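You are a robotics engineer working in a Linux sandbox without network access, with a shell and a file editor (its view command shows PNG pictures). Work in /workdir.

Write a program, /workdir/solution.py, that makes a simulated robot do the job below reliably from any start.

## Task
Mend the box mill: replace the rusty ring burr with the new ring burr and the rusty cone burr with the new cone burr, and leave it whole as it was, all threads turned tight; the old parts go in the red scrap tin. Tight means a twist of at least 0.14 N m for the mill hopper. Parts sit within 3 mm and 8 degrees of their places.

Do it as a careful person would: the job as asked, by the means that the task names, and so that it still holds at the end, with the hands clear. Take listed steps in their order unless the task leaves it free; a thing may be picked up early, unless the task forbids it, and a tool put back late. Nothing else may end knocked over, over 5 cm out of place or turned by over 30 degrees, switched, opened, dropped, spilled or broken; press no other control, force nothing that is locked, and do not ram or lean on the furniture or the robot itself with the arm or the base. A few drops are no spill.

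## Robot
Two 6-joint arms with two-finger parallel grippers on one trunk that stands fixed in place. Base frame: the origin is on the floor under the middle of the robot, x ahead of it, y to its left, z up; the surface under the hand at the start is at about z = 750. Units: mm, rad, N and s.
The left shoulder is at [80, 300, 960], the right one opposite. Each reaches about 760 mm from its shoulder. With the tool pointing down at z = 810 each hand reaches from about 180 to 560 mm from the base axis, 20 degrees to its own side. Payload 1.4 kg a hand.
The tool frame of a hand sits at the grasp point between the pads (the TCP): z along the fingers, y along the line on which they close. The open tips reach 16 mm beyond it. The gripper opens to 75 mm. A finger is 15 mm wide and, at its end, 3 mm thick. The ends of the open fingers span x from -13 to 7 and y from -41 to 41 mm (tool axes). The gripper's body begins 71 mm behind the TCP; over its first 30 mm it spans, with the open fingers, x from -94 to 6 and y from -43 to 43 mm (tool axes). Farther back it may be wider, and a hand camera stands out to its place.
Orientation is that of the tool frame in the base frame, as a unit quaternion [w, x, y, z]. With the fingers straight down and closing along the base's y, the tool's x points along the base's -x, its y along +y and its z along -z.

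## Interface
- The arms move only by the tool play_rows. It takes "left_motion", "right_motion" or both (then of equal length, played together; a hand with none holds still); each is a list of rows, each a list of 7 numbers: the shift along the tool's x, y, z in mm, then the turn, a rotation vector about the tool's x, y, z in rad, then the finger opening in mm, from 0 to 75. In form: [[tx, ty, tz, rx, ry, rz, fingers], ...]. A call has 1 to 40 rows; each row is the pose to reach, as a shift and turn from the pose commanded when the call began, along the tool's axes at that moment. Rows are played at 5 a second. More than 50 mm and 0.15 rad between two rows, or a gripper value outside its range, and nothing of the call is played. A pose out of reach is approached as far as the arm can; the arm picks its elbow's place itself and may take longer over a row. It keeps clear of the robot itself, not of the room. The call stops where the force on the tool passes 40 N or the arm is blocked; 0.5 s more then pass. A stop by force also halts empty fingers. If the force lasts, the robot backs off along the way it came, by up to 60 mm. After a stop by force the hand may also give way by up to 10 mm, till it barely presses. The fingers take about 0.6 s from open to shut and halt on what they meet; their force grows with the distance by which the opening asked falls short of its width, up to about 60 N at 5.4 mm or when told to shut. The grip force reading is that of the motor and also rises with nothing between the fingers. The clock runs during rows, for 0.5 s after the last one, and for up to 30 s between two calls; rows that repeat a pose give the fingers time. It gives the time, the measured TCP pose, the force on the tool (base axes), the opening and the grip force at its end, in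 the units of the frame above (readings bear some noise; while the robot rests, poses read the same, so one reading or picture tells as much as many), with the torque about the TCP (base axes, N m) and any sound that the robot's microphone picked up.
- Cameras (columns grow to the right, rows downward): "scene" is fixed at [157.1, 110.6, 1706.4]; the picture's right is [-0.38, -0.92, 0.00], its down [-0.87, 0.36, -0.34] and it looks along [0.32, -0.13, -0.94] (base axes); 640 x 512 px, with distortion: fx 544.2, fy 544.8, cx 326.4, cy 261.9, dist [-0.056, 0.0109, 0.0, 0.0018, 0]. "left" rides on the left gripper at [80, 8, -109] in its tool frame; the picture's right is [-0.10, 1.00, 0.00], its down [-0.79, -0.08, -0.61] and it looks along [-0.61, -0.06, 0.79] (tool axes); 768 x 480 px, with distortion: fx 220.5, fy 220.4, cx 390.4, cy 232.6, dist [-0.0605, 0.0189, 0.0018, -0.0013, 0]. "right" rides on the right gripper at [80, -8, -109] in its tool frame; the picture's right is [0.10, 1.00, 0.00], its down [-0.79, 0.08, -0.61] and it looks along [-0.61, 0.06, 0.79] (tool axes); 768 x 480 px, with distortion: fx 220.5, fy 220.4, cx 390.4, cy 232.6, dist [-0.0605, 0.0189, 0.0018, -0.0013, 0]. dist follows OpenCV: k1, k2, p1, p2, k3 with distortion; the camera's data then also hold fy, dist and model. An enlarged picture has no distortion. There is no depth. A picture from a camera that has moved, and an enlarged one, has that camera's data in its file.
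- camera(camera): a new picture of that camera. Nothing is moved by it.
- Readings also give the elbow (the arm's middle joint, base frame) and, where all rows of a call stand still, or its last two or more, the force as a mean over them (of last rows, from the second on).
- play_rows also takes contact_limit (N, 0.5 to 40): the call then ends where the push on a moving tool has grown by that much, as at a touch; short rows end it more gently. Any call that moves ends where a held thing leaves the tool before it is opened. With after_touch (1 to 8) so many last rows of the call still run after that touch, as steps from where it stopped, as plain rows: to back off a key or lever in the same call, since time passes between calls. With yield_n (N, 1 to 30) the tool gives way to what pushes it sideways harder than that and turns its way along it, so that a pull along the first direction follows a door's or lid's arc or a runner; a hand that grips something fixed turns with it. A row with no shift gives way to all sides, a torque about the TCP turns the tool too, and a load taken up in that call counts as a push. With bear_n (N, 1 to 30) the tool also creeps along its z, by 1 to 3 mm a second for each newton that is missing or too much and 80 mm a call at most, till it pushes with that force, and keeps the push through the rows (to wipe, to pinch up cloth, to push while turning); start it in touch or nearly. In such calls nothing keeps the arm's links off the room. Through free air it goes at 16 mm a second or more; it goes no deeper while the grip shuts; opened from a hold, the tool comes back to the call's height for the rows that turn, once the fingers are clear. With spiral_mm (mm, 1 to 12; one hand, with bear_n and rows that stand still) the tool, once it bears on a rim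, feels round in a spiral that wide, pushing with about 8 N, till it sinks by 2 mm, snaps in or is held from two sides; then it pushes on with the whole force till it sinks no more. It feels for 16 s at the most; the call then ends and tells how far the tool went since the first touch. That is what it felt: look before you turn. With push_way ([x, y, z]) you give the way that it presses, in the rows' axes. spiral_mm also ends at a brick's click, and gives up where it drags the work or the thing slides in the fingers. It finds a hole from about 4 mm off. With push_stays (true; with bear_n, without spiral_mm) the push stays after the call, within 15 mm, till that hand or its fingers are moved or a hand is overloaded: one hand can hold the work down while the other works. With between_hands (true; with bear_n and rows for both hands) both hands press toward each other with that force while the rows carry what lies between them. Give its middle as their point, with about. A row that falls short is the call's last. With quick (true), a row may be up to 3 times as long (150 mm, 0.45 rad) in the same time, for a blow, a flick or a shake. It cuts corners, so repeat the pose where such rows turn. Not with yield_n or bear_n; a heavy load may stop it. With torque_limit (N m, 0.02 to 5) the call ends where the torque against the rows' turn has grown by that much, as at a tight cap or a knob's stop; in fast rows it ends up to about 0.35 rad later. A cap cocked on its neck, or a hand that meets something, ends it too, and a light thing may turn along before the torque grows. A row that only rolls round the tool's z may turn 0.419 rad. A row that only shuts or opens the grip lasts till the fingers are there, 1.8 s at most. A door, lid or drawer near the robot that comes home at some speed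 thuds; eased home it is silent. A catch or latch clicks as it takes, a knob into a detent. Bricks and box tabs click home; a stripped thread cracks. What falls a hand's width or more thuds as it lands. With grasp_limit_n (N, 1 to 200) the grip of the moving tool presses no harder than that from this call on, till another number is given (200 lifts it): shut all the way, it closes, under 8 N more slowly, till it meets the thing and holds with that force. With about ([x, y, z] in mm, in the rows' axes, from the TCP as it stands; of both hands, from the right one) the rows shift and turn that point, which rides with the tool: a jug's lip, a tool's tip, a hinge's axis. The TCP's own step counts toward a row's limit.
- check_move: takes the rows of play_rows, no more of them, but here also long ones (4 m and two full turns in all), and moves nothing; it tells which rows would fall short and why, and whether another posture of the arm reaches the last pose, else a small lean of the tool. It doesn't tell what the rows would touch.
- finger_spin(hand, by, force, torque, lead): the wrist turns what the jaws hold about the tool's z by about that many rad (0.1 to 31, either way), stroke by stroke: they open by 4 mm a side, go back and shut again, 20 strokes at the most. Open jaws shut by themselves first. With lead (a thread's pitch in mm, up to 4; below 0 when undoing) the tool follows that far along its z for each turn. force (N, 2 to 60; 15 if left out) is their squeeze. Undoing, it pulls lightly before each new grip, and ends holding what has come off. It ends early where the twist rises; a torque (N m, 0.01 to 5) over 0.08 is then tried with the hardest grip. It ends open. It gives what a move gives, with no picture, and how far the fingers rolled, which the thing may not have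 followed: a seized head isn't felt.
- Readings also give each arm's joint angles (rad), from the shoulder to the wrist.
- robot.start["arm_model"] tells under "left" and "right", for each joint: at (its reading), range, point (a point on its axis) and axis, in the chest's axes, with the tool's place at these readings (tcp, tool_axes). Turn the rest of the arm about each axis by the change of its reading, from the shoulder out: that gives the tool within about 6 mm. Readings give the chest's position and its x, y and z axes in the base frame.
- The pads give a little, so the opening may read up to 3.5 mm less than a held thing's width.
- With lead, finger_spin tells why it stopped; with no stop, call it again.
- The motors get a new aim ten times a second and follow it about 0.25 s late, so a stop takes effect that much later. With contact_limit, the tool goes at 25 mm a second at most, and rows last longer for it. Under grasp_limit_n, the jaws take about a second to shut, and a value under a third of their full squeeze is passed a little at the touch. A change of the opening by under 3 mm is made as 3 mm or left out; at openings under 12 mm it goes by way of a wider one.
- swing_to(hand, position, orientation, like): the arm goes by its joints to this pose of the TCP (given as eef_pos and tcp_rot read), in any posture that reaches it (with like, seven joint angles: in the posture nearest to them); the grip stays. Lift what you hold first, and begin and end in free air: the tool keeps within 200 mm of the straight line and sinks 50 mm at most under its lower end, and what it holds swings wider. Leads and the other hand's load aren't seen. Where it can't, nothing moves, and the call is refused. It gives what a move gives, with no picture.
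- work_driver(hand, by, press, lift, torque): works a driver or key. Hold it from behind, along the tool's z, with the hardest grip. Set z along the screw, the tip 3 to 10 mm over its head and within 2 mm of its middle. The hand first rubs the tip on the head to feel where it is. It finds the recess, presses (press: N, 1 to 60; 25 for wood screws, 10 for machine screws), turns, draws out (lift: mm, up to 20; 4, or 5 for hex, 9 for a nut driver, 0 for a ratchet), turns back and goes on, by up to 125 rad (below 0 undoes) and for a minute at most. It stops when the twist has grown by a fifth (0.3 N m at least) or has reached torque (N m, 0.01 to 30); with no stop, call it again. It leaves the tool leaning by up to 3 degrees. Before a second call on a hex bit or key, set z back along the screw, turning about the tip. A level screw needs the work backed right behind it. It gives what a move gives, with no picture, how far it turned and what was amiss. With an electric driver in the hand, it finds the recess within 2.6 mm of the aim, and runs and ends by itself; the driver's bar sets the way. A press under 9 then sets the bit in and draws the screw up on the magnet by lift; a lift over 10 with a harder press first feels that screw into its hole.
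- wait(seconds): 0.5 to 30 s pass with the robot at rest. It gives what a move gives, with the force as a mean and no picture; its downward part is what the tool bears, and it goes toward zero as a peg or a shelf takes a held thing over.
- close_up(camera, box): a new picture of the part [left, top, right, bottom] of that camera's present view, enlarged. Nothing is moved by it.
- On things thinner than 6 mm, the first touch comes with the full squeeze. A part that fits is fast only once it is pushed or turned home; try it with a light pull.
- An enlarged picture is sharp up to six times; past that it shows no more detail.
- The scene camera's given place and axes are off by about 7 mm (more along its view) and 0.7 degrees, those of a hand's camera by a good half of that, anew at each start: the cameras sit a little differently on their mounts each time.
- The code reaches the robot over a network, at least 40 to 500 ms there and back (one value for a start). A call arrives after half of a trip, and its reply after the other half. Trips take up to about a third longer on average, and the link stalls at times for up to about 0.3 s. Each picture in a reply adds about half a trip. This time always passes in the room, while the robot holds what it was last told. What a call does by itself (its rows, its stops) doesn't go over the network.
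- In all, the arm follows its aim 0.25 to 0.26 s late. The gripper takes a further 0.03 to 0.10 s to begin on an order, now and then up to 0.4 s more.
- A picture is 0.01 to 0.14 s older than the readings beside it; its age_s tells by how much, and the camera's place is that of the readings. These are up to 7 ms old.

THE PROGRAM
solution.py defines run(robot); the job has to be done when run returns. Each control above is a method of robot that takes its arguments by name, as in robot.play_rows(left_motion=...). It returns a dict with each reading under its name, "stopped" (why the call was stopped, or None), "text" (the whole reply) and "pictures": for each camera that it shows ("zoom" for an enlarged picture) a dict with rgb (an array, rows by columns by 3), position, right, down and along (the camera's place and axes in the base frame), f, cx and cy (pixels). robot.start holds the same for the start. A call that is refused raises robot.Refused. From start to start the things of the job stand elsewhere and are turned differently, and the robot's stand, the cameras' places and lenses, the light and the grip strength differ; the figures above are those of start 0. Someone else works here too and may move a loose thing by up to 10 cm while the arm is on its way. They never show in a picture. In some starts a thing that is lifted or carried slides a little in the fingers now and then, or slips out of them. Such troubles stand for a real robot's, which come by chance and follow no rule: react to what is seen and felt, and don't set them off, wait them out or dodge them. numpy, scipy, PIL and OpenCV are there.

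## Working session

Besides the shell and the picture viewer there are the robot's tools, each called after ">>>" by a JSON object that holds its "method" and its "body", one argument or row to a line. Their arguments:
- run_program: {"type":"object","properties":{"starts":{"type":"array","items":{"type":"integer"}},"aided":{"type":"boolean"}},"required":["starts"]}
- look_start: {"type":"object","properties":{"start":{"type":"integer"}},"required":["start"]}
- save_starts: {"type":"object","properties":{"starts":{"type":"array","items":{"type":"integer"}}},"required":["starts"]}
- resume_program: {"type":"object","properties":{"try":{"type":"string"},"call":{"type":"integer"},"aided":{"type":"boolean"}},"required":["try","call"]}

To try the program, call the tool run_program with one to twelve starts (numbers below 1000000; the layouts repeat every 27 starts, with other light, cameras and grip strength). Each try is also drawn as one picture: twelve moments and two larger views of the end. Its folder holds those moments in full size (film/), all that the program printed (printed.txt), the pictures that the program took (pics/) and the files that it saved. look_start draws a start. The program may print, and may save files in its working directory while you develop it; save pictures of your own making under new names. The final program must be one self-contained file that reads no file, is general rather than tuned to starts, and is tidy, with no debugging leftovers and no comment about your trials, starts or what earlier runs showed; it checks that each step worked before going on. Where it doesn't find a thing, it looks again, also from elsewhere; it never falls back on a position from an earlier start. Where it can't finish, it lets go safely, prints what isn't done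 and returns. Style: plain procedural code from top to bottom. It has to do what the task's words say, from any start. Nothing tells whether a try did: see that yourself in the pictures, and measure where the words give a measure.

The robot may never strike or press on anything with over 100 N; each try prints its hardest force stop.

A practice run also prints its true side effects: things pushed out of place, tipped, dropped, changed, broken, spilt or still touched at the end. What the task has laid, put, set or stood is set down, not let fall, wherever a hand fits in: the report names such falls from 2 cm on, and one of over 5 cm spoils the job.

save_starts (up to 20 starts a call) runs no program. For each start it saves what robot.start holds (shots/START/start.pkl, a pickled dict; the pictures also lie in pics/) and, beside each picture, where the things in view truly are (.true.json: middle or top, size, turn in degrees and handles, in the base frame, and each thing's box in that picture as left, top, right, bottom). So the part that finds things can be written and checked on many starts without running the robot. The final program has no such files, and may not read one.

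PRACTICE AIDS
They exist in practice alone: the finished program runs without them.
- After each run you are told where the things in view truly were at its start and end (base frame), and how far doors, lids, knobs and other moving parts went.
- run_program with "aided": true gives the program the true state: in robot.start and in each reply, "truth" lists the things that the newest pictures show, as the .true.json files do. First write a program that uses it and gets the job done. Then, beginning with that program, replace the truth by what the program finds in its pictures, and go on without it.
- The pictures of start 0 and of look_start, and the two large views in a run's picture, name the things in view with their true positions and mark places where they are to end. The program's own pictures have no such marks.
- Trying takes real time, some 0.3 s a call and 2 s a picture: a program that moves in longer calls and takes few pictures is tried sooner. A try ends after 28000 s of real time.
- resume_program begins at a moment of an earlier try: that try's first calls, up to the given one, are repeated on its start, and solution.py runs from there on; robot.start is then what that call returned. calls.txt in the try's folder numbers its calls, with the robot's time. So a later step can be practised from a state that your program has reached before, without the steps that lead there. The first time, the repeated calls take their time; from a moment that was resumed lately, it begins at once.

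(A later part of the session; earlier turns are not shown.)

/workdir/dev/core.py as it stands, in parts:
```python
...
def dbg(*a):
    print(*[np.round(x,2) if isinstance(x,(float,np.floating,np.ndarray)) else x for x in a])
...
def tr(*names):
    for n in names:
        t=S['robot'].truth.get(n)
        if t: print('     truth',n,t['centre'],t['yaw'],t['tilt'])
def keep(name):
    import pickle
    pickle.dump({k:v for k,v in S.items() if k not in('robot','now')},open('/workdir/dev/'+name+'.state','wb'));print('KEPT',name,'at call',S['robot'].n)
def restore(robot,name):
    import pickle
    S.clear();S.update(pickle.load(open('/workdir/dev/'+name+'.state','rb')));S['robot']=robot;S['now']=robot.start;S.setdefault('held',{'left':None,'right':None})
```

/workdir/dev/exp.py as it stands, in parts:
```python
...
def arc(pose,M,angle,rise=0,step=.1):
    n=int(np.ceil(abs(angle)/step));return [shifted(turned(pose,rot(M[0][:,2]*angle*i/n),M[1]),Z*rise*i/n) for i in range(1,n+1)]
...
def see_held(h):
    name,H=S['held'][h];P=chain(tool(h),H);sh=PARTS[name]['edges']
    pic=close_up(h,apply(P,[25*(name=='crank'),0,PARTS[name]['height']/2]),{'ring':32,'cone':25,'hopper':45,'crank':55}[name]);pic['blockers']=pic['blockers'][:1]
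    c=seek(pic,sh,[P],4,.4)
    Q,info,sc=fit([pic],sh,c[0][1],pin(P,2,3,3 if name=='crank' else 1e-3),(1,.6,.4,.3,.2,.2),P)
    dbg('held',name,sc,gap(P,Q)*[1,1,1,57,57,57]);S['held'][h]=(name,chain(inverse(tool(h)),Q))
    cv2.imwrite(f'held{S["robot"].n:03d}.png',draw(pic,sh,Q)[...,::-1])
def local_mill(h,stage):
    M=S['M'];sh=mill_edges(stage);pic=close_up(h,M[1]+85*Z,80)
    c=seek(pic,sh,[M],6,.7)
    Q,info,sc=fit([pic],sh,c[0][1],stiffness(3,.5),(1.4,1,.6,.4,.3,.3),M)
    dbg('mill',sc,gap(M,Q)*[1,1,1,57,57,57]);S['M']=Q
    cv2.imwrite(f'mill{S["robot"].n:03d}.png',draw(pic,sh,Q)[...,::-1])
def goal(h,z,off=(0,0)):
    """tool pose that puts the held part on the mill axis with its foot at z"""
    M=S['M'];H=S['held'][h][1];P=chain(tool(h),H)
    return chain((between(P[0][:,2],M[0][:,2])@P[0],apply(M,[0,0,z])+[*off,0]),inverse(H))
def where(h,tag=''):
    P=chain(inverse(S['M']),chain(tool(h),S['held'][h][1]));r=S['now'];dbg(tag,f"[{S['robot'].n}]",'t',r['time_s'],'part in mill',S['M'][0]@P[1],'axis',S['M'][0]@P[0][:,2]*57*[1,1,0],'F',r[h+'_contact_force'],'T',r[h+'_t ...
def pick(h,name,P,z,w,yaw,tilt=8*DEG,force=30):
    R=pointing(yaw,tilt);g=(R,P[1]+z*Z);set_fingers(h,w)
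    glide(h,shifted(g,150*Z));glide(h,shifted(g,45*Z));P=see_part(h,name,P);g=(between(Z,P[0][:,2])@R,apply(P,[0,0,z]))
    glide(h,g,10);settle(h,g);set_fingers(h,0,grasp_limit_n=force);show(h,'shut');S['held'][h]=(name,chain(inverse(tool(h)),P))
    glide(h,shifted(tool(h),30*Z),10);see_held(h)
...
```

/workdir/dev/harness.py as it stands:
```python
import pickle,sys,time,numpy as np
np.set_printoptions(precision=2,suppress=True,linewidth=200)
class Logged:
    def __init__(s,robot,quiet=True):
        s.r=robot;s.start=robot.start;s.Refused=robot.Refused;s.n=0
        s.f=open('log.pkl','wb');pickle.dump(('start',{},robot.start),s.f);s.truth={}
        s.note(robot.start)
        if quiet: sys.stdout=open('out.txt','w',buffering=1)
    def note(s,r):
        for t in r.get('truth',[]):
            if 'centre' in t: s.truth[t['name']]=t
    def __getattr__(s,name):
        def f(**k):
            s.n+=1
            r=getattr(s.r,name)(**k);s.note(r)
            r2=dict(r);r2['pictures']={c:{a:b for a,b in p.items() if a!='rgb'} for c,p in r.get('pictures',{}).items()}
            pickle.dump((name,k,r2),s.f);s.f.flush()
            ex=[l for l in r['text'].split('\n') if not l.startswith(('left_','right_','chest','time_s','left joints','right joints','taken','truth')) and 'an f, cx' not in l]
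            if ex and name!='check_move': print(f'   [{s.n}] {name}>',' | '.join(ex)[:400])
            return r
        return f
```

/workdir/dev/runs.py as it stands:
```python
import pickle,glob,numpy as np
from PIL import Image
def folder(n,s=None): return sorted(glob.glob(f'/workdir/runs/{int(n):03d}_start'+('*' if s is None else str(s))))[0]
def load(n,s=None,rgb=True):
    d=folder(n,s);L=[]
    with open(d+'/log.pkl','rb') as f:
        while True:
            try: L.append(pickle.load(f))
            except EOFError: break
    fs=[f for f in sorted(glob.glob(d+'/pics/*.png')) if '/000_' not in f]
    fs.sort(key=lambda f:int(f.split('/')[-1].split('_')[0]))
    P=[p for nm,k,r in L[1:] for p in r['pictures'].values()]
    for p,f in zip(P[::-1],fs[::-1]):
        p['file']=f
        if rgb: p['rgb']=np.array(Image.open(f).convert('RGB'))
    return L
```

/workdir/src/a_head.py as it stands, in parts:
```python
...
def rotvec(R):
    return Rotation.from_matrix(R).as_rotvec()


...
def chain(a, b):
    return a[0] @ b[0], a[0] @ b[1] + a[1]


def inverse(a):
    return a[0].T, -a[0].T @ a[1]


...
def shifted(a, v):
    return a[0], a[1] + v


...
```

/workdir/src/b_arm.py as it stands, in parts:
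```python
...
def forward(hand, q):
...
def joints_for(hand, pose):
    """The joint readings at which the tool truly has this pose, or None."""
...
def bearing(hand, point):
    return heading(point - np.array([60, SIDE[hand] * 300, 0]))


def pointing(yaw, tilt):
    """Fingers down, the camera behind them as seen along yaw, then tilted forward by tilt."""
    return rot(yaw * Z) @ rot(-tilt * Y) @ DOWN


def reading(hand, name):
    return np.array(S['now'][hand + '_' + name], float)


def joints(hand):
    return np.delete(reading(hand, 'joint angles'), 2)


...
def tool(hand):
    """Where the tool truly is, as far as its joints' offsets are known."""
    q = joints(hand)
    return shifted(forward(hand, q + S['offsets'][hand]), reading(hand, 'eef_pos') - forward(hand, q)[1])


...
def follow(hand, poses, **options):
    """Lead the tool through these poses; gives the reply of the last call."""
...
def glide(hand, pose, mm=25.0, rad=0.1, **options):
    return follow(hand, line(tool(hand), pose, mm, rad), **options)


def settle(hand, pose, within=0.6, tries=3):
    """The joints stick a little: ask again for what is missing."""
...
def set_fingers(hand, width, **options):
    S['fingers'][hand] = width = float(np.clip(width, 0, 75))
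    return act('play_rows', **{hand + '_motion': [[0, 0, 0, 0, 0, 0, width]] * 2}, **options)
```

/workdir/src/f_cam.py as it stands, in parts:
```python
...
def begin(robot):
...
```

```bash
cd /workdir; cut -c1-320 runs/014_start0/out.txt | grep -v "box mill \[465.0, 223.0" | sed 's/the commanded pose now.*//'
```

```text
see ring 0.66 [-0.09 -0.08 -0.52 -0.15 -0.2   0.  ]
shut [9] t 327.8 p [327.7 220.7 776.1] yaw -16.7 F [-0.8, 0.1, 0.5] T [0.04, 0.0, -0.03] w 40.0 45.3
held ring 0.66 [ 0.08  0.57 -0.75 -0.06 -0.5  -0.  ]
mill 0.91 [ 0.81  1.11  0.58 -0.08  0.1   0.27]
held ring 0.61 [ 0.04 -0.04 -0.06 -0.26 -0.01 -0.  ]
OFF (0, 0)
over [18] t 337.5 part in mill [ 0.44  0.21 97.5 ] axis [-0.06 -0.08  0.  ] F [4.9, -1.3, 0.7] T [-0.01, 0.02, 0.0] w 40.0
   [19] play_rows> the left tool went since the first touch: [0.4, -0.4, -1.4]
down [19] t 355.8 part in mill [ 1.38 -0.47 81.1 ] axis [-4.01  0.49  0.  ] F [-4.2, -0.1, 6.8] T [0.01, -0.18, 0.04] w 39.8
     truth rusty ring burr [466.0, 224.0, 845.0] -116.0 0
held ring 0.61 [-1.62  0.26  1.52  0.42  3.78  0.01]
OFF (1.5, 0)
over [23] t 360.2 part in mill [ 0.74  0.74 96.99] axis [0.04 0.02 0.  ] F [3.6, -0.9, -1.0] T [0.02, 0.07, 0.0] w 39.8
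   [24] play_rows> the left tool went since the first touch: [0.1, -1.0, -0.8]
down [24] t 378.6 part in mill [ 3.03 -1.19 89.72] axis [-4.88  0.14  0.  ] F [-5.9, 2.2, 7.7] T [-0.17, -0.14, -0.1] w 39.8
     truth rusty ring burr [468.0, 223.0, 852.0] -115.0 3
held ring 0.64 [-0.42  0.12  0.18  0.47  1.37 -0.02]
OFF (0, -1.5)
over [28] t 382.8 part in mill [ 0.01 -2.29 98.82] axis [ 0.06 -0.23  0.  ] F [8.9, -0.8, -1.5] T [-0.03, 0.12, -0.03] w 39.8
   [29] play_rows> the left tool went since the first touch: [0.0, -0.4, -0.7]
down [29] t 401.2 part in mill [ 0.97 -3.15 81.98] axis [-3.55  0.32  0.  ] F [3.7, 0.9, 9.9] T [-0.2, 0.2, -0.17] w 39.8
     truth rusty ring burr [466.0, 223.0, 845.0] -115.0 0
held ring 0.63 [-0.86  0.13  0.58  0.64  3.01 -0.02]
OFF (-2.2, 0)
over [33] t 405.5 part in mill [-3.16 -1.31 98.13] axis [-0.19 -0.04  0.  ] F [-4.6, 1.4, -1.2] T [-0.02, 0.06, -0.09] w 39.8
   [34] play_rows> the left tool went since the first touch: [3.6, -0.7, -5.8] | stopped in row 5 (left hand): it sank and bears again, or is held from two sides; the commanded pose is now the measured one
down [34] t 415.4 part in mill [ 3.89 -1.59 85.51] axis [-4.62  1.7   0.  ] F [0.3, -0.3, 0.6] T [-0.03, -0.05, -0.03] w 39.8
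     truth rusty ring burr [466.0, 223.0, 849.0] -115.0 10
held ring 0.16 [-1.04 -0.14 -0.04  0.58  0.39 -0.01]
OFF (0, 3)
over [38] t 419.5 part in mill [ 0.11  3.78 98.81] axis [-0.02 -0.2   0.  ] F [0.1, -0.6, -0.1] T [0.02, 0.04, 0.08] w 39.8
   [39] play_rows> the left tool went since the first touch: [0.6, -0.4, -0.3]
down [39] t 437.3 part in mill [ 3.02  1.65 90.21] axis [-4.5   2.94  0.  ] F [-3.7, -2.9, 7.7] T [0.09, -0.11, 0.05] w 39.8
     truth rusty ring burr [467.0, 225.0, 855.0] -118.0 10
held ring 0.17 [-0.45  0.13  0.23 -0.03  0.23  0.01]
OFF (0, 0)
over [43] t 441.4 part in mill [-4.52  3.5  99.52] axis [ 0.82 -0.97  0.  ] F [1.7, 0.2, -0.9] T [0.05, 0.02, -0.01] w 39.8
   [44] play_rows> the left tool went since the first touch: [2.8, -2.9, -5.8]
down [44] t 459.8 part in mill [ 2.5  -1.3  84.12] axis [-4.99 -0.43  0.  ] F [-0.3, 0.2, 9.2] T [-0.01, -0.15, 0.13] w 39.8
     truth rusty ring burr [467.0, 223.0, 848.0] -115.0 9
     truth rusty ring burr [466.0, 223.0, 845.0] -115.0 0
mill 0.8 [-0.76 -0.52 -0.91 -0.12 -0.06 -0.02]
     truth rusty ring burr [466.0, 223.0, 845.0] -115.0 0
see cone 0.7 [ 1.53  0.67  1.09 -0.43 -0.56 -0.  ]
shut [55] t 473.6 p [330.8 151.2 789.9] yaw -29.0 F [-2.1, 0.8, -0.1] T [0.0, 0.01, 0.02] w 13.3 48.8
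held cone 0.62 [-1.21  1.3  -1.24  0.94  0.51  0.  ]
mill 0.91 [ 0.82  0.04  0.46 -0.12  0.18 -0.06]
held cone 0.63 [ 0.42 -0.44  0.04 -0.58 -0.72  0.  ]
OFF (0, 0)
over [64] t 482.6 part in mill [  1.71   0.13 155.42] axis [0.06 0.24 0.  ] F [3.3, -1.4, 1.3] T [0.05, 0.06, 0.02] w 13.3
down [65] t 495.2 part in mill [-0.14  0.06 84.31] axis [-0.55  0.37  0.  ] F [1.5, -0.5, 3.2] T [0.05, 0.04, 0.01] w 13.3
     truth rusty cone burr [466.0, 224.0, 852.0] -122.0 1
held cone 0.66 [-0.03  0.    0.02  0.    0.01 -0.  ]
OFF (1.5, 0)
over [69] t 501.1 part in mill [  2.39   0.47 155.61] axis [0.35 0.19 0.  ] F [3.4, 0.3, 0.3] T [0.01, 0.07, 0.0] w 13.3
down [70] t 513.7 part in mill [ 0.3  -0.4  84.41] axis [-0.36  0.45  0.  ] F [3.6, -1.4, 3.9] T [-0.01, 0.05, -0.01] w 13.3
     truth rusty cone burr [466.0, 223.0, 852.0] -122.0 1
held cone 0.64 [-0.2   0.17  0.11  0.25  0.18 -0.  ]
OFF (0, -1.5)
over [74] t 519.7 part in mill [  0.57  -0.77 154.81] axis [-0.18  0.21  0.  ] F [-6.8, 0.9, -3.2] T [-0.02, -0.01, -0.04] w 13.3
down [75] t 532.3 part in mill [-0.26 -0.43 84.52] axis [-0.96  0.35  0.  ] F [2.6, -0.6, 3.6] T [0.08, 0.08, 0.0] w 13.3
     truth rusty cone burr [466.0, 223.0, 852.0] -122.0 1
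held cone 0.63 [ 0.13 -0.11 -0.06 -0.14 -0.12  0.  ]
OFF (-2.2, 0)
over [79] t 538.1 part in mill [ -1.88   0.15 153.97] axis [0.39 0.33 0.  ] F [3.6, -1.8, 0.2] T [0.03, 0.06, 0.0] w 13.3
   [80] play_rows> the left tool went since the first touch: [2.9, 0.0, -66.7]
down [80] t 553.9 part in mill [-0.41  0.88 84.48] axis [0.75 1.16 0.  ] F [1.7, -1.0, 3.8] T [0.02, 0.05, 0.01] w 13.3
     truth rusty cone burr [466.0, 223.0, 852.0] -123.0 2
     truth box mill [466.0, 223.0, 826.0] -122.0 0
held cone 0.62 [ 0.    0.14  0.25  0.16 -0.42 -0.  ]
OFF (0, 3)
over [84] t 560.0 part in mill [  0.29   4.37 154.09] axis [0.31 0.18 0.  ] F [3.9, 0.2, 0.4] T [0.03, 0.01, 0.02] w 13.3
   [85] play_rows> the left tool went since the first touch: [0.1, -0.6, 0.0]
down [85] t 578.2 part in mill [  0.94   3.25 150.55] axis [-1.95  0.17  0.  ] F [-1.4, 0.2, 10.1] T [0.01, 0.04, 0.02] w 13.3
     truth rusty cone burr [466.0, 227.0, 919.0] -123.0 1
     truth box mill [466.0, 223.0, 826.0] -122.0 0
held cone 0.65 [-0.49  0.28  0.16  0.36  0.69 -0.01]
OFF (0, 0)
over [89] t 581.8 part in mill [  0.7    0.18 156.61] axis [0.27 0.26 0.  ] F [4.1, -0.2, 0.4] T [-0.01, 0.02, -0.01] w 13.3
down [90] t 594.5 part in mill [-0.55 -0.82 85.02] axis [-0.48  0.58  0.  ] F [1.9, -0.1, 3.4] T [0.02, 0.07, -0.04] w 13.3
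     truth rusty cone burr [466.0, 223.0, 852.0] -122.0 1
     truth box mill [466.0, 223.0, 826.0] -122.0 0
     truth rusty cone burr [466.0, 223.0, 852.0] -122.0 0
mill 0.86 [-0.46 -1.08  0.39  0.08 -0.1  -0.01]
     truth rusty cone burr [466.0, 223.0, 852.0] -122.0 0
KEPT e6 at call 93
```

```bash
cd /workdir; cat > solution.py <<'EOF'
import sys; sys.path.insert(0,'/workdir/dev')
from exp import *
import pickle,time
def run(robot):
    robot=Logged(robot);begin(robot);h='left';out=[]
    t0=time.time()
    glide(h,shifted(tool(h),60*Z));glide(h,(pointing(0,.15),np.array([400,300,960.])))
    for pose in((pointing(0,.15),np.array([400,300,960.])),):
        amp=np.array([.001,.001,.0015,.003,.003,.003])
        c=np.zeros(6);q0=joints(h)
        for s in [1]*14+[-1]*20+[1]*16:
            a=forward(h,q0+c);c=c+s*amp;R,p=chain(inverse(a),forward(h,q0+c))
            r=act('play_rows',left_motion=[[*map(float,p),*map(float,rotvec(R)),75.]])
            out.append((c.copy(),joints(h)-q0,reading(h,'eef_pos'),reading(h,'contact_force'),reading(h,'torque'),joints(h)))
        r=act('wait',seconds=2);print('after wait',joints(h)-q0,out[-1][1])
    pickle.dump(out,open('o.pkl','wb'));print(time.time()-t0)
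EOF
```

```text
(no output)
```

>>> {"method": "run_program", "body": {
  "starts": [0,13],
  "aided": true
}}

```text
start 0: the program ran to its end; ended at 46 s after 53 calls; force stops 0; side effects: none; picture: runs/015_start0/film.png
truly, at the start (base frame, mm): box mill middle [465.0, 223.0, 826.0], turned -122.0 degrees; new ring burr middle [485.0, -137.0, 776.0], turned 26.0 degrees; new cone burr middle [478.0, -212.0, 783.0], turned -171.0 degrees; mill hopper middle [465.0, 223.0, 860.0], turned -122.0 degrees; mill crank middle [447.0, 194.0, 906.0], turned -122.0 degrees; rusty ring burr middle [465.0, 223.0, 845.0], turned -122.0 degrees; rusty cone burr middle [465.0, 223.0, 852.0], turned -122.0 degrees; red scrap tin top [550.0, 15.0, 754.0], turned 44.0 degrees; spares board middle [488.0, -200.0, 758.0], turned -90.0 degrees; red scrap tin middle [550.0, 15.0, 764.0], turned 44.0 degrees; shallow washing basket middle [410.0, 690.0, 772.0], turned 0.0 degrees; blue gym shorts middle [420.0, 698.0, 785.0], its own corners (two of the hem, then the upper outer ends) [[451.0, 741.0, 755.0], [353.0, 721.0, 755.0], [354.0, 759.0, 774.0], [430.0, 808.0, 756.0]], the middle of its top edge [334.0, 696.0, 807.0], 21% lying open
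truly, at the end (base frame, mm): box mill middle [465.0, 223.0, 826.0], turned -122.0 degrees; new ring burr middle [485.0, -137.0, 776.0], turned 26.0 degrees; new cone burr middle [478.0, -212.0, 783.0], turned -171.0 degrees; mill hopper middle [465.0, 223.0, 860.0], turned -122.0 degrees; mill crank middle [447.0, 194.0, 906.0], turned -122.0 degrees; rusty ring burr middle [465.0, 223.0, 845.0], turned -122.0 degrees; rusty cone burr middle [465.0, 223.0, 852.0], turned -122.0 degrees; red scrap tin top [550.0, 15.0, 754.0], turned 44.0 degrees; spares board middle [488.0, -200.0, 758.0], turned -90.0 degrees; red scrap tin middle [550.0, 15.0, 764.0], turned 44.0 degrees; blue gym shorts middle [420.0, 698.0, 785.0], its own corners (two of the hem, then the upper outer ends) [[451.0, 741.0, 755.0], [353.0, 721.0, 755.0], [354.0, 759.0, 774.0], [430.0, 808.0, 756.0]], the middle of its top edge [334.0, 696.0, 807.0], 21% lying open; shallow washing basket middle [410.0, 690.0, 772.0], turned 0.0 degrees

start 13: the program ran to its end; ended at 45 s after 53 calls; force stops 0; side effects: none; picture: runs/015_start13/film.png
truly, at the start (base frame, mm): box mill middle [384.0, 156.0, 826.0], turned -42.0 degrees; new ring burr middle [528.0, -192.0, 776.0], turned 10.0 degrees; new cone burr middle [475.0, -300.0, 759.0], turned 157.0 degrees; mill hopper middle [384.0, 156.0, 860.0], turned -42.0 degrees; mill crank middle [410.0, 133.0, 906.0], turned -42.0 degrees; rusty ring burr middle [384.0, 156.0, 845.0], turned -42.0 degrees; rusty cone burr middle [384.0, 156.0, 852.0], turned -42.0 degrees; red scrap tin top [477.0, -25.0, 754.0], turned -5.0 degrees; spares board middle [488.0, -200.0, 758.0], turned -90.0 degrees; red scrap tin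 middle [477.0, -25.0, 764.0], turned -5.0 degrees; shallow washing basket middle [410.0, 690.0, 772.0], turned 0.0 degrees; blue gym shorts middle [420.0, 698.0, 785.0], its own corners (two of the hem, then the upper outer ends) [[451.0, 741.0, 755.0], [353.0, 721.0, 755.0], [354.0, 759.0, 774.0], [430.0, 808.0, 756.0]], the middle of its top edge [334.0, 696.0, 807.0], 21% lying open
truly, at the end (base frame, mm): box mill middle [384.0, 156.0, 826.0], turned -42.0 degrees; new ring burr middle [528.0, -192.0, 776.0], turned 10.0 degrees; new cone burr middle [475.0, -300.0, 759.0], turned 157.0 degrees; mill hopper middle [384.0, 156.0, 860.0], turned -42.0 degrees; mill crank middle [410.0, 133.0, 906.0], turned -42.0 degrees; rusty ring burr middle [384.0, 156.0, 845.0], turned -42.0 degrees; rusty cone burr middle [384.0, 156.0, 852.0], turned -42.0 degrees; red scrap tin top [477.0, -25.0, 754.0], turned -5.0 degrees; spares board middle [488.0, -200.0, 758.0], turned -90.0 degrees; red scrap tin middle [477.0, -25.0, 764.0], turned -5.0 degrees; blue gym shorts middle [420.0, 698.0, 785.0], its own corners (two of the hem, then the upper outer ends) [[451.0, 741.0, 755.0], [353.0, 721.0, 755.0], [354.0, 759.0, 774.0], [430.0, 808.0, 756.0]], the middle of its top edge [334.0, 696.0, 807.0], 21% lying open; shallow washing basket middle [410.0, 690.0, 772.0], turned 0.0 degrees
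```

```bash
cd /workdir; cat runs/015_start0/out.txt; python3 - <<'EOF'
import pickle,numpy as np
np.set_printoptions(precision=1,suppress=True,linewidth=200)
A=[pickle.load(open(f'runs/015_start{s}/o.pkl','rb')) for s in(0,13)]
for a,b in zip(*A): print((a[0]*1e3)[[0,2,3]],((a[0]-a[1])*1e3),((b[0]-b[1])*1e3),a[2],a[3])
EOF
```

```text
after wait [0.01 0.01 0.02 0.02 0.03 0.03] [0.01 0.01 0.02 0.02 0.03 0.03]
64.00576281547546
[1.  1.5 3. ] [ 0.   3.  -4.5  7.  -2.   3. ] [ 1.   3.  -3.5  3.   3.   3. ] [400.2 300.3 961.3] [-2.2 -0.3 -1.3]
[2. 3. 6.] [-3.  2. -3.  3. -2.  3.] [-2.  4.  0. -1.  1.  3.] [398.3 300.1 961.4] [-1.3  0.1 -0.8]
[3.  4.5 9. ] [-2.   5.  -9.5  9.   1.   6. ] [-4.   5.  -0.5 -1.  -1.   2. ] [397.2 299.7 959.7] [2.2 0.4 1.1]
[ 4.  6. 12.] [-2.  6. -7.  3. -7.  2.] [-1.  6. -1.  2.  2.  5.] [396.  300.4 959.9] [-2.4  0.4 -0.6]
[ 5.   7.5 15. ] [-1.   7.  -5.5  6.  -2.   5. ] [ 0.   4.   6.5 -6.   3.   8. ] [395.9 300.3 959.9] [1.  0.9 0.3]
[ 6.  9. 18.] [ 0.  6. -4.  6. -1.  8.] [-3.  5.  4. -1. -1.  1.] [394.6 300.5 959.8] [ 0.1 -0.1  0.4]
[ 7.  10.5 21. ] [ 1.   7.  -3.5  5.   0.   2. ] [ 2.   7.  -6.5  4.   4.   4. ] [393.3 300.7 959.1] [-1.2  0.7  0.2]
[ 8. 12. 24.] [ 0.  8. -2.  5.  2.  5.] [-3.  8. -5. -0. -0.  5.] [392.5 300.2 959.1] [-1.1  0.3  0.1]
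[ 9.  13.5 27. ] [-1.   9.  -7.5 10.   1.   8. ] [-2.   9.  -3.5  4.   3.   8. ] [391.7 300.4 957.6] [0.1 0.6 1. ]
[10. 15. 30.] [-2.  7. -3.  4.  1.  2.] [-2.  5.  5. -5.  4.  1.] [389.9 300.3 957.4] [2.2 0.7 2.1]
[11.  16.5 33. ] [ -1.    8.  -13.5  10.    4.    5. ] [-1.   6.   2.5 -2.   2.   4. ] [387.9 300.3 954.7] [1.4 0.2 0.6]
[12. 18. 36.] [  0.   9. -10.   8.  -0.   1.] [-2.  5.  3. -2.  3.  5.] [387.1 301.1 954.7] [-0.6 -0.1  0. ]
[13.  19.5 39. ] [ 0.   8.  -7.5  4.   1.   4. ] [-1.   6.  -1.5  1.   1.   6. ] [385.6 300.8 954.8] [-1.9 -0.2 -0.5]
[14. 21. 42.] [-5.  9. -6.  5. -6. -3.] [-4.  7. -5.  4.  2.  6.] [385.5 300.6 954.9] [-0.3  0.9  1.3]
[13.  19.5 39. ] [-2.   8.  -7.5  6.  -6.   1. ] [-5.   5.  -1.5 -3.  -3.   3. ] [386.  301.2 954.7] [ 0.1 -0.1 -0.6]
[12. 18. 36.] [-5.  5. -5.  6. -9. -2.] [-2.  7. -4.  3. -2.  0.] [387.9 300.4 955.3] [5.3 0.2 1.6]
[11.  16.5 33. ] [ -4.    4.   -3.5   2.  -12.   -5. ] [-5.   6.  -2.5 -2.  -5.  -3. ] [388.2 300.8 956. ] [-1.9  0.1 -1.2]
[10. 15. 30.] [-5.  2. -5.  2. -6. -0.] [-2.  3.  1. -5. -1.  2.] [389.2 300.  956. ] [-5.8  0.  -2.4]
[ 9.  13.5 27. ] [-4.   2.  -6.5  1.  -9.  -3. ] [-3.   6.  -1.5  1.  -4.  -1. ] [389.9 300.4 956. ] [-5.1  0.3 -1.6]
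[ 8. 12. 24.] [ -7.   1.  -8.   1. -12.  -6.] [-4.  5. -3. -2. -7. -4.] [390.4 299.9 956. ] [ 0.5  0.2 -0.4]
[ 7.  10.5 21. ] [ -6.    6.   -9.5   7.  -10.   -0. ] [-5.   6.  -3.5  0.  -5.  -1. ] [392.5 299.8 957.2] [ 0.9 -0.1  0.9]
[ 6.  9. 18.] [-2.  5. -5.  1. -3.  1.] [-6.  5. -1. -1. -4. -3.] [393.1 300.  958.4] [ 0.9 -1.7  0.1]
[ 5.   7.5 15. ] [-5.   2.  -6.5  1.  -7.  -2. ] [-4.   2.  -2.5 -2.  -4.  -4. ] [394.1 299.8 958.4] [-1.7 -0.1 -1.1]
[ 4.  6. 12.] [ -8.   1.  -0.  -0. -10.  -5.] [-7.  3. -4. -2. -5.  0.] [396.5 299.2 960.3] [ 6.5 -0.5  2.6]
[3.  4.5 9. ] [ -7.   -0.   -1.5   2.  -12.    0. ] [-4.   3.   1.5 -5.  -5.   1. ] [397.4 300.  960.1] [0.5 0.2 0.4]
[2. 3. 6.] [-3. -1. -3. -1. -8. -3.] [-7.  2.  0. -1. -6. -1.] [397.6 300.  959.9] [-5.4 -0.1 -2.3]
[1.  1.5 3. ] [-4.   3.  -5.5  5.  -7.   0. ] [-6.   1.  -1.5 -4.  -9.  -4. ] [399.4 300.  961.4] [ 1.6  0.3 -0.7]
[0. 0. 0.] [ -6.   2.  -6.   5. -10.  -3.] [-4.  4.  0. -2. -2.  4.] [400.5 299.2 961.6] [-2.9  1.5 -1.8]
[-1.  -1.5 -3. ] [ -6.    1.   -3.5   1.  -10.    0. ] [-5.   1.   5.5 -8.  -5.   1. ] [401.7 300.3 962.8] [-0.4  0.1 -2. ]
[-2. -3. -6.] [ -5.   0.  -5.   1. -13.  -3.] [-4.  2.  6. -2. -4. -2.] [402.1 300.4 962.9] [ 0.7 -0.6 -0.8]
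[-3.  -4.5 -9. ] [-3.   1.  -6.5  2.  -3.  -6. ] [-2.  -1.   6.5 -7.  -0.   5. ] [403.3 299.9 963. ] [-2.4 -0.7 -1.9]
[ -4.  -6. -12.] [-5.  0. -3.  2. -5. -2.] [-3.  2.  5. -5. -3.  0.] [405.3 299.1 964.6] [ 6.1 -0.4  1.6]
[ -5.   -7.5 -15. ] [-5.  -1.  -2.5 -1.  -9.  -5. ] [ -5.    1.    8.5 -10.   -6.   -3. ] [405.5 299.9 964.9] [ 1.2 -0.3 -0.3]
[ -6.  -9. -18.] [-4.  1. -6.  5. -7.  1.] [-5.  1.  5. -4. -2.  3.] [407.5 300.  965.4] [-0.5 -0.3 -2.8]
[ -5.   -7.5 -15. ] [-3.   1.  -4.5  6.  -4.   4. ] [-5.   2.   5.5 -1.   1.   4. ] [407.  300.1 965.2] [ 0.9 -1.1 -0.2]
[ -4.  -6. -12.] [-2.  5. -5.  6. -3.  2.] [-3.  5.  0.  2.  2.  2.] [405.5 300.2 965.5] [-5.7 -0.7 -2.4]
[-3.  -4.5 -9. ] [-3.   4.  -1.5  7.   0.   5. ] [-5.   6.  -0.5  2.  -0.   5. ] [405.2 299.9 965.5] [ 0.9 -0.3  0.9]
[-2. -3. -6.] [-2.  5.  0.  6.  1.  3.] [-6.  5.  4. -4. -2.  3.] [404.5 300.  965.4] [0.1 0.9 1.3]
[-1.  -1.5 -3. ] [-2.   5.  -1.5  2.   1.   6. ] [-3.   6.   2.5  1.   1.   6. ] [402.  299.9 964.2] [-0.5 -0.6  0.2]
[ 0. -0. -0.] [ 0.  4. -0. -0.  2.  2.] [-2.  7.  2. -5.  2.  2.] [401.  300.1 963.7] [-2.5  0.5 -2.2]
[1.  1.5 3. ] [-2.   5.  -4.5  7.  -4.   3. ] [-3.   8.  -1.5  0.   5.   3. ] [400.  300.4 962.4] [-0.4 -1.2 -1.2]
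[2. 3. 6.] [-1.  6. -6.  4. -1.  1.] [-3.  9.  0.  3.  3.  6.] [398.5 300.4 961.7] [-1.2  0.5  0.2]
[3.  4.5 9. ] [-2.   7.  -6.5  4.   2.   2. ] [-2.   7.   3.5 -3.   4.   2. ] [396.9 299.7 960.7] [-1.7  0.  -0.1]
[ 4.  6. 12.] [-4.  8. -8.  7. -3.  3.] [-1.  6.  3. -5.  7.  5.] [396.3 300.  960.1] [-2.7 -0.1 -0.3]
[ 5.   7.5 15. ] [-3.   7.  -6.5  6.  -2.  -1. ] [-2.   7.   4.5 -1.   5.   7. ] [395.3 299.7 960. ] [-0.3  0.6  0. ]
[ 6.  9. 18.] [-2. 10. -5.  9.  1.  2.] [-3.  5.  4. -3.  2.  3.] [395.  299.6 959.8] [ 0.3  1.  -1.4]
[ 7.  10.5 21. ] [-1.   4.  -3.5  4.   0.   5. ] [-2.   7.   0.5  0.   4.   6. ] [392.9 300.  958.4] [ 1.2  0.1 -0.3]
[ 8. 12. 24.] [ 2.  5. -6.  8.  3.  8.] [-3.  8. -5.  5.  2.  7.] [392.5 300.5 957.5] [ 0.7 -1.  -0.2]
[ 9.  13.5 27. ] [-3.   6.  -9.5 11.  -2.   1. ] [ 0.   8.  -1.5 -3.   3.   1. ] [391.2 300.1 956. ] [-4.4 -0.5 -1.6]
[10. 15. 30.] [-2.  5. -6.  7.  1.  2.] [-2.  9.  0. -0. -3.  2.] [389.9 300.  956.2] [0.  0.3 0.9]
```

```bash
cd /workdir/dev; cat > t3.py <<'EOF'
from core import *
from runs import load
from scipy.spatial.transform import Rotation as Ro
L=load(14,0,rgb=False);h='left';S['now']=L[0][2];ref=None
for nm,k,r in L:
    if 'left_eef_pos' in r: S['now']=r
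    if nm=='close_up' and k['camera']==h:
        z=r['pictures']['zoom'];q=joints(h);F=forward(h,q);qq=reading(h,'tcp_rot');Rq=Ro.from_quat([*qq[1:],qq[0]]).as_matrix();p=reading(h,'eef_pos')
        c=np.array(z['position'])
        print(F[1]-p,rotvec(F[0]@Rq.T)*1e3,'cam in tool(q)',F[0].T@(c-p),'(quat)',Rq.T@(c-p),'left_eef_pos' in r)
print(z,{k:v for k,v in r.items() if k not in('truth','pictures')})
EOF
python3 t3.py
```

```text
[-0.1   0.38  0.01] [1.65 0.1  0.07] cam in tool(q) [  80.04    8.34 -108.44] (quat) [  79.97    8.18 -108.5 ] False
[-0.31  0.39 -0.26] [ 0.73  0.97 -0.35] cam in tool(q) [  80.31    7.88 -108.31] (quat) [  80.18    7.87 -108.41] False
[-0.25 -0.02 -0.19] [-0.83  0.18  0.36] cam in tool(q) [  80.38    7.41 -108.3 ] (quat) [  80.38    7.46 -108.3 ] False
[-0.25 -0.02 -0.19] [-0.83  0.18  0.36] cam in tool(q) [  80.43    7.92 -107.91] (quat) [  80.43    7.97 -107.9 ] False
[-0.02 -0.08 -0.54] [1.09 1.67 0.61] cam in tool(q) [  80.03    7.66 -108.21] (quat) [  79.83    7.54 -108.37] False
[ 0.03 -0.26 -0.04] [ 0.42  1.71 -0.3 ] cam in tool(q) [  80.05    7.16 -108.56] (quat) [  79.86    7.18 -108.7 ] False
[-0.37 -0.24 -0.27] [0.01 0.34 0.8 ] cam in tool(q) [  80.38    6.33 -108.96] (quat) [  80.35    6.26 -108.99] False
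[0.41 0.22 0.19] [-0.44 -1.15  1.51] cam in tool(q) [  80.01    8.01 -108.42] (quat) [  80.15    7.87 -108.33] False
[0.35 0.4  0.48] [ 1.31 -1.64  0.97] cam in tool(q) [  80.03    8.33 -108.51] (quat) [  80.18    8.08 -108.42] False
[-0.01 -0.02  0.52] [0.39 0.85 0.78] cam in tool(q) [  79.87    7.07 -108.63] (quat) [  79.77    6.98 -108.7 ] False
[-0.67 -0.12 -0.04] [-0.4   1.29 -0.04] cam in tool(q) [  80.71    7.54 -107.9 ] (quat) [  80.61    7.65 -107.96] False
[ 0.03 -0.1   0.07] [ 0.01 -0.66 -0.01] cam in tool(q) [  79.97    7.87 -108.44] (quat) [  80.03    7.83 -108.4 ] False
[-0.22 -0.6   0.12] [-0.02  1.03 -0.22] cam in tool(q) [  80.02    7.57 -108.98] (quat) [  79.91    7.62 -109.06] False
[-0.22 -0.6   0.12] [-0.02  1.03 -0.22] cam in tool(q) [  80.1     7.45 -108.99] (quat) [  79.99    7.5  -109.07] False
[0.09 0.49 0.16] [-0.42 -1.35  2.01] cam in tool(q) [  79.97    8.25 -108.47] (quat) [  80.14    8.08 -108.35] False
[-0.02 -0.26 -0.22] [ 0.48  0.41 -0.83] cam in tool(q) [  79.84    8.42 -108.42] (quat) [  79.78    8.45 -108.46] False
[0.16 0.14 0.42] [-0.85 -0.12 -0.17] cam in tool(q) [  79.79    8.03 -108.3 ] (quat) [  79.82    8.13 -108.27] False
[-0.1  -0.11 -0.17] [ 0.04 -1.   -1.39] cam in tool(q) [  80.07    7.95 -108.38] (quat) [  80.17    8.05 -108.3 ] False
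[-0.22 -0.1  -0.17] [0.08 0.75 2.06] cam in tool(q) [  80.31    7.99 -108.3 ] (quat) [  80.25    7.81 -108.36] False
[-0.04 -0.03 -0.62] [-1.44  1.9   2.17] cam in tool(q) [  80.12    8.13 -108.28] (quat) [  79.97    8.11 -108.39] False
{'position': array([ 377.5,  255.3, 1024.2]), 'right': array([ 0.31,  0.95, -0.01]), 'down': array([ 0.68, -0.21,  0.7 ]), 'along': array([ 0.66, -0.22, -0.71]), 'f': 534.7, 'cx': 375.6, 'cy': 437.0, 'age_s': 0.024, 'file': '/workdir/runs/014_start0/pics/385_zoom.png'} {'stopped': None, 'text': '2.42 times; it has an f, cx and cy of its own', '2.42 times; it has an f, cx and cy of its own': ''}
```

```bash
cd /workdir; cat runs/014_start0/pics/385_zoom.json; cat > solution.py <<'EOF'
import sys; sys.path.insert(0,'/workdir/dev')
from exp import *
import pickle,time
def run(robot):
    robot=Logged(robot);begin(robot);h='left';out=[]
    glide(h,shifted(tool(h),60*Z));P=(pointing(0,.15),np.array([400,300,960.]));glide(h,P)
    def rep(t): dbg(t,gap(P,tool(h))*[1,1,1,1e3,1e3,1e3],(joints(h)-joints_for(h,P))*1e3,reading(h,'contact_force'))
    for k in range(3):
        rep('move')
        for i in range(3): act('wait',seconds=.5);rep('  wait')
        for i in range(3): act('play_rows',left_motion=[[0,0,0,0,0,0,75]]);rep('  still')
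        P=shifted(P,-10*Z);act('play_rows',left_motion=[[*map(float,P[0].T@(-2*i*Z)),0,0,0,75] for i in range(1,6)])
    for k in range(8):
        P=shifted(P,-5*Z);act('play_rows',left_motion=[[*map(float,P[0].T@(-i*Z)),0,0,0,75] for i in range(1,6)]);rep('down')
    for k in range(8):
        P=shifted(P,-5*Z);act('play_rows',left_motion=[[*map(float,P[0].T@(-min(i,5)*Z)),0,0,0,75] for i in range(1,10)]);rep('down+hold')
EOF
```

```text
{"position": [377.5, 255.3, 1024.2], "right": [0.3081, 0.9513, -0.0105], "down": [0.6813, -0.2129, 0.7003], "along": [0.6639, -0.2229, -0.7138], "f": 534.7, "cx": 375.6, "cy": 437.0, "age_s": 0.024}
```

>>> {"method": "run_program", "body": {
  "starts": [0],
  "aided": true
}}

```text
start 0: the program ran to its end; ended at 57 s after 39 calls; force stops 0; side effects: none; picture: runs/016_start0/film.png
truly, at the start (base frame, mm): box mill middle [465.0, 223.0, 826.0], turned -122.0 degrees; new ring burr middle [485.0, -137.0, 776.0], turned 26.0 degrees; new cone burr middle [478.0, -212.0, 783.0], turned -171.0 degrees; mill hopper middle [465.0, 223.0, 860.0], turned -122.0 degrees; mill crank middle [447.0, 194.0, 906.0], turned -122.0 degrees; rusty ring burr middle [465.0, 223.0, 845.0], turned -122.0 degrees; rusty cone burr middle [465.0, 223.0, 852.0], turned -122.0 degrees; red scrap tin top [550.0, 15.0, 754.0], turned 44.0 degrees; spares board middle [488.0, -200.0, 758.0], turned -90.0 degrees; red scrap tin middle [550.0, 15.0, 764.0], turned 44.0 degrees; shallow washing basket middle [410.0, 690.0, 772.0], turned 0.0 degrees; blue gym shorts middle [420.0, 698.0, 785.0], its own corners (two of the hem, then the upper outer ends) [[451.0, 741.0, 755.0], [353.0, 721.0, 755.0], [354.0, 759.0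, 774.0], [430.0, 808.0, 756.0]], the middle of its top edge [334.0, 696.0, 807.0], 21% lying open
truly, at the end (base frame, mm): box mill middle [465.0, 223.0, 826.0], turned -122.0 degrees; new ring burr middle [485.0, -137.0, 776.0], turned 26.0 degrees; new cone burr middle [478.0, -212.0, 783.0], turned -171.0 degrees; mill hopper middle [465.0, 223.0, 860.0], turned -122.0 degrees; mill crank middle [447.0, 194.0, 906.0], turned -122.0 degrees; rusty ring burr middle [465.0, 223.0, 845.0], turned -122.0 degrees; rusty cone burr middle [465.0, 223.0, 852.0], turned -122.0 degrees; red scrap tin top [550.0, 15.0, 754.0], turned 44.0 degrees; spares board middle [488.0, -200.0, 758.0], turned -90.0 degrees; red scrap tin middle [550.0, 15.0, 764.0], turned 44.0 degrees; shallow washing basket middle [410.0, 690.0, 772.0], turned 0.0 degrees; blue gym shorts middle [420.0, 698.0, 785.0], its own corners (two of the hem, then the upper outer ends) [[451.0, 741.0, 755.0], [353.0, 721.0, 755.0], [354.0, 759.0, 774.0], [430.0, 808.0, 756.0]], the middle of its top edge [334.0, 696.0, 807.0], 21% lying open
```

```bash
cd /workdir; cat runs/016_start0/out.txt
```

```text
move [ 1.5  -0.1   2.9  -1.78 -2.59 -0.27] [  0.     2.93 -14.77   9.25  -1.8    0.  ] [5.3 0.1 1.5]
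  wait [ 1.5   0.    2.7  -1.78 -2.59 -0.27] [  0.     2.93 -14.77   9.25  -1.8    0.  ] [ 1.2 -0.6  0.8]
  wait [ 1.5   0.    2.7  -1.78 -2.59 -0.27] [  0.     2.93 -14.77   9.25  -1.8    0.  ] [1.9 1.1 1.1]
  wait [ 1.5   0.    2.7  -1.78 -2.59 -0.27] [  0.     2.93 -14.77   9.25  -1.8    0.  ] [ 1.8 -0.4 -0.3]
  still [ 1.5   0.    2.7  -1.78 -2.59 -0.27] [  0.     2.93 -14.77   9.25  -1.8    0.  ] [1.2 0.6 1.1]
  still [ 1.4   0.    2.7  -1.78 -2.59 -0.27] [  0.     2.93 -14.77   9.25  -1.8    0.  ] [ 1.5 -0.5  0.8]
  still [ 1.4   0.    2.7  -1.78 -2.59 -0.27] [  0.     2.93 -14.77   9.25  -1.8    0.  ] [1.5 0.7 1.2]
move [ 1.1  -0.2   3.   -1.78 -1.59 -0.27] [  0.     0.81 -12.72  10.31  -1.8    0.  ] [0.9 0.4 1.1]
  wait [ 1.   -0.2   3.   -1.78 -1.59 -0.27] [  0.     0.81 -12.72  10.31  -1.8    0.  ] [ 0.9 -0.7  0.4]
  wait [ 1.   -0.2   3.   -1.78 -1.59 -0.27] [  0.     0.81 -12.72  10.31  -1.8    0.  ] [ 1.6 -0.1  0.4]
  wait [ 1.   -0.2   3.   -1.78 -1.59 -0.27] [  0.     0.81 -12.72  10.31  -1.8    0.  ] [ 1.4 -0.1  0.6]
  still [ 1.   -0.2   3.   -1.78 -1.59 -0.27] [  0.     0.81 -12.72  10.31  -1.8    0.  ] [ 0.9  1.  -0.2]
  still [ 1.   -0.2   3.   -1.78 -1.59 -0.27] [  0.     0.81 -12.72  10.31  -1.8    0.  ] [ 0.1 -0.1  1.6]
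  still [ 1.   -0.2   3.   -1.78 -1.59 -0.27] [  0.     0.81 -12.72  10.31  -1.8    0.  ] [1.3 0.1 0.1]
move [ 1.6  -0.1   4.2  -1.78 -7.59 -0.28] [  0.    -2.79 -13.84   9.04  -1.8    0.  ] [1.  0.1 0.8]
  wait [ 1.6  -0.1   4.2  -1.77 -7.59  1.72] [ -2.    -2.79 -13.84   9.04  -1.8    0.  ] [-0.3 -0.1  0.6]
  wait [ 1.5  -0.1   4.2  -1.77 -7.59  1.72] [ -2.    -2.79 -13.84   9.04  -1.8    0.  ] [0.8 0.1 1. ]
  wait [ 1.5  -0.1   4.1  -1.77 -7.59  1.72] [ -2.    -2.79 -13.84   9.04  -1.8    0.  ] [ 0.8 -0.1  1.1]
  still [ 1.5  -0.1   4.1  -1.77 -7.59  1.72] [ -2.    -2.79 -13.84   9.04  -1.8    0.  ] [ 0.3 -0.5  0.2]
  still [ 1.5  -0.1   4.1  -1.77 -7.59  1.72] [ -2.    -2.79 -13.84   9.04  -1.8    0.  ] [1.3 0.  0.3]
  still [ 1.5  -0.1   4.1  -1.77 -7.59  1.72] [ -2.    -2.79 -13.84   9.04  -1.8    0.  ] [-0.1 -0.5  0.6]
down [ 2.    0.5   4.6  -1.76 -9.6   2.72] [ -3.    -3.9  -14.27   8.58  -1.8    0.  ] [-0.1 -0.7  2.6]
down [ 1.1   0.1   4.7  -1.77 -9.59  1.72] [ -2.    -7.31 -10.91   8.63  -1.8    0.  ] [-1.5  0.2 -0.2]
down [ 0.9  -0.3   4.7  -1.78 -7.59 -0.28] [  0.    -6.08 -13.15  11.63  -1.8    0.  ] [-0.9  0.3 -0.5]
down [ 2.    0.1   4.9  -1.77 -8.59  1.72] [ -2.    -4.19 -13.98   9.58  -1.8    0.  ] [-0.2 -1.1  0.6]
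down [ 2.1   0.1   4.8  -1.77 -9.59 -0.28] [  0.    -5.64 -11.42   7.47  -1.8    0.  ] [-0.2  0.5  1.1]
down [  2.2    0.1    5.8   -1.77 -10.59  -0.28] [  0.    -8.44 -13.47  11.32  -1.8    0.  ] [-0.3 -0.2  0. ]
down [  1.8    0.2    5.8   -1.76 -12.59   1.72] [ -2.    -8.58 -13.13   9.12  -1.8    0.  ] [-1.1  0.2  0.3]
down [  2.7    0.2    5.8   -1.76 -12.59   1.72] [ -2.    -9.05 -12.41   8.87  -1.8    0.  ] [-0.6 -0.5  0.1]
down+hold [ 1.4   0.3   4.8  -1.77 -7.59  1.72] [ -2.    -5.87 -11.3    9.58  -1.8    0.  ] [-2.  -0.2 -0.3]
down+hold [  2.5    0.2    5.5   -1.76 -11.59   1.72] [ -2.    -8.01 -12.82   9.24  -1.8    0.  ] [ 0.2 -0.6  0. ]
down+hold [  2.9   -0.3    5.5   -1.77 -11.59  -0.28] [  0.    -7.49 -12.96   8.86  -1.8    0.  ] [ 0.7 -0.5  0.4]
down+hold [ 2.1   0.1   5.1  -1.77 -8.59 -0.28] [  0.    -7.3  -10.72   9.43  -1.8    0.  ] [ 0.5 -0.3  0.9]
down+hold [ 2.8   0.    5.7  -1.77 -9.59 -0.28] [  0.    -7.44 -13.11  10.96  -1.8    0.  ] [1.  0.  0.9]
down+hold [  3.1    0.2    6.    -1.76 -11.59   1.72] [ -2.    -7.91 -14.13  10.45  -1.8    0.  ] [-0.8 -0.1  1.3]
down+hold [  3.1   -0.2    6.5   -1.77 -11.59  -0.28] [  0.    -8.69 -13.78  10.88  -1.8    0.  ] [-0.3 -0.3  1.7]
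down+hold [  2.9    0.     6.4   -1.76 -12.59   1.72] [ -2.   -10.8  -14.06  12.27  -1.8    0.  ] [ 0.3 -0.9  1.1]
```

```bash
cd /workdir; tail -1 runs/014_start0/calls.txt; cat > solution.py <<'EOF'
import sys; sys.path.insert(0,'/workdir/dev')
from exp import *
def run(robot):
    robot=Logged(robot);restore(robot,'e6');h='left';M=S['M'];az=bearing(h,M[1]);T='mill hopper'
    spot=np.array([371,419.5,750]);z=39
    set_fingers(h,75);glide(h,shifted(tool(h),25*Z))
    pick(h,'hopper',(np.eye(3),spot),z,75,bearing(h,spot),force=50)
    glide(h,shifted(tool(h),130*Z));glide(h,(pointing(az,8*DEG),M[1]+(165+z)*Z));glide(h,goal(h,158))
    local_mill(h,2);see_held(h)
    glide(h,goal(h,125),8);glide(h,goal(h,114),4);local_mill(h,2);where(h,'over')
    for zz in(111,106,100,96,92,88,85):
        glide(h,goal(h,zz),2);where(h,'down');tr(T)
    keep('e7')
    g=tool(h);M=S['M'];g=(g[0],g[1]+2*Z);a0=0
    for k in range(9):
        for j in range(2 if k else 1):
            r=follow(h,arc(tool(h),M,-1.05,-.33),torque_limit=.2);where(h,'turn');tr(T,'box mill')
            if r['stopped']:break
        if r['stopped']:break
        set_fingers(h,75);follow(h,arc(g,M,1.05)[-1:] if 0 else arc(tool(h),M,2.1,step=.14));settle(h,arc(g,M,1.05)[-1]);set_fingers(h,0);where(h,'shut')
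    for i in range(3):
        act('wait',seconds=1);where(h,'wait')
        r=follow(h,arc(tool(h),M,-.2,0,.03),torque_limit=.2+.05*i);where(h,'turn');tr(T,'box mill')
    set_fingers(h,75);S['held'][h]=None;glide(h,shifted(tool(h),60*Z),10);local_mill(h,3);tr(T,'box mill')
    keep('e8')
EOF
```

```text
332 597.6 s close_up
```

>>> {"method": "resume_program", "body": {
  "try": "014_start0",
  "call": 332,
  "aided": true
}}

```text
start 0: the program ran to its end; ended at 734 s after 82 calls; force stops 0; side effects: none; picture: runs/017_start0/film.png
truly, at the start (base frame, mm): box mill middle [465.0, 223.0, 826.0], turned -122.0 degrees; new ring burr middle [485.0, -137.0, 776.0], turned 26.0 degrees; new cone burr middle [478.0, -212.0, 783.0], turned -171.0 degrees; mill hopper middle [465.0, 223.0, 860.0], turned -122.0 degrees; mill crank middle [447.0, 194.0, 906.0], turned -122.0 degrees; rusty ring burr middle [465.0, 223.0, 845.0], turned -122.0 degrees; rusty cone burr middle [465.0, 223.0, 852.0], turned -122.0 degrees; red scrap tin top [550.0, 15.0, 754.0], turned 44.0 degrees; spares board middle [488.0, -200.0, 758.0], turned -90.0 degrees; red scrap tin middle [550.0, 15.0, 764.0], turned 44.0 degrees; shallow washing basket middle [410.0, 690.0, 772.0], turned 0.0 degrees; blue gym shorts middle [420.0, 698.0, 785.0], its own corners (two of the hem, then the upper outer ends) [[451.0, 741.0, 755.0], [353.0, 721.0, 755.0], [354.0, 759.0, 774.0], [430.0, 808.0, 756.0]], the middle of its top edge [334.0, 696.0, 807.0], 21% lying open
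truly, at the end (base frame, mm): box mill middle [466.0, 224.0, 826.0], turned -122.0 degrees; new ring burr middle [485.0, -137.0, 776.0], turned 26.0 degrees; new cone burr middle [478.0, -212.0, 783.0], turned -171.0 degrees; mill hopper middle [466.0, 224.0, 860.0], turned -118.0 degrees; mill crank middle [286.0, 296.0, 765.0], turned -104.0 degrees; rusty ring burr middle [466.0, 223.0, 845.0], turned -115.0 degrees; rusty cone burr middle [466.0, 223.0, 852.0], turned -122.0 degrees; red scrap tin top [550.0, 15.0, 754.0], turned 44.0 degrees; spares board middle [488.0, -200.0, 758.0], turned -90.0 degrees; red scrap tin middle [550.0, 15.0, 764.0], turned 44.0 degrees; box mill leaflet middle [810.0, 0.0, 883.0], turned -90.0 degrees
```

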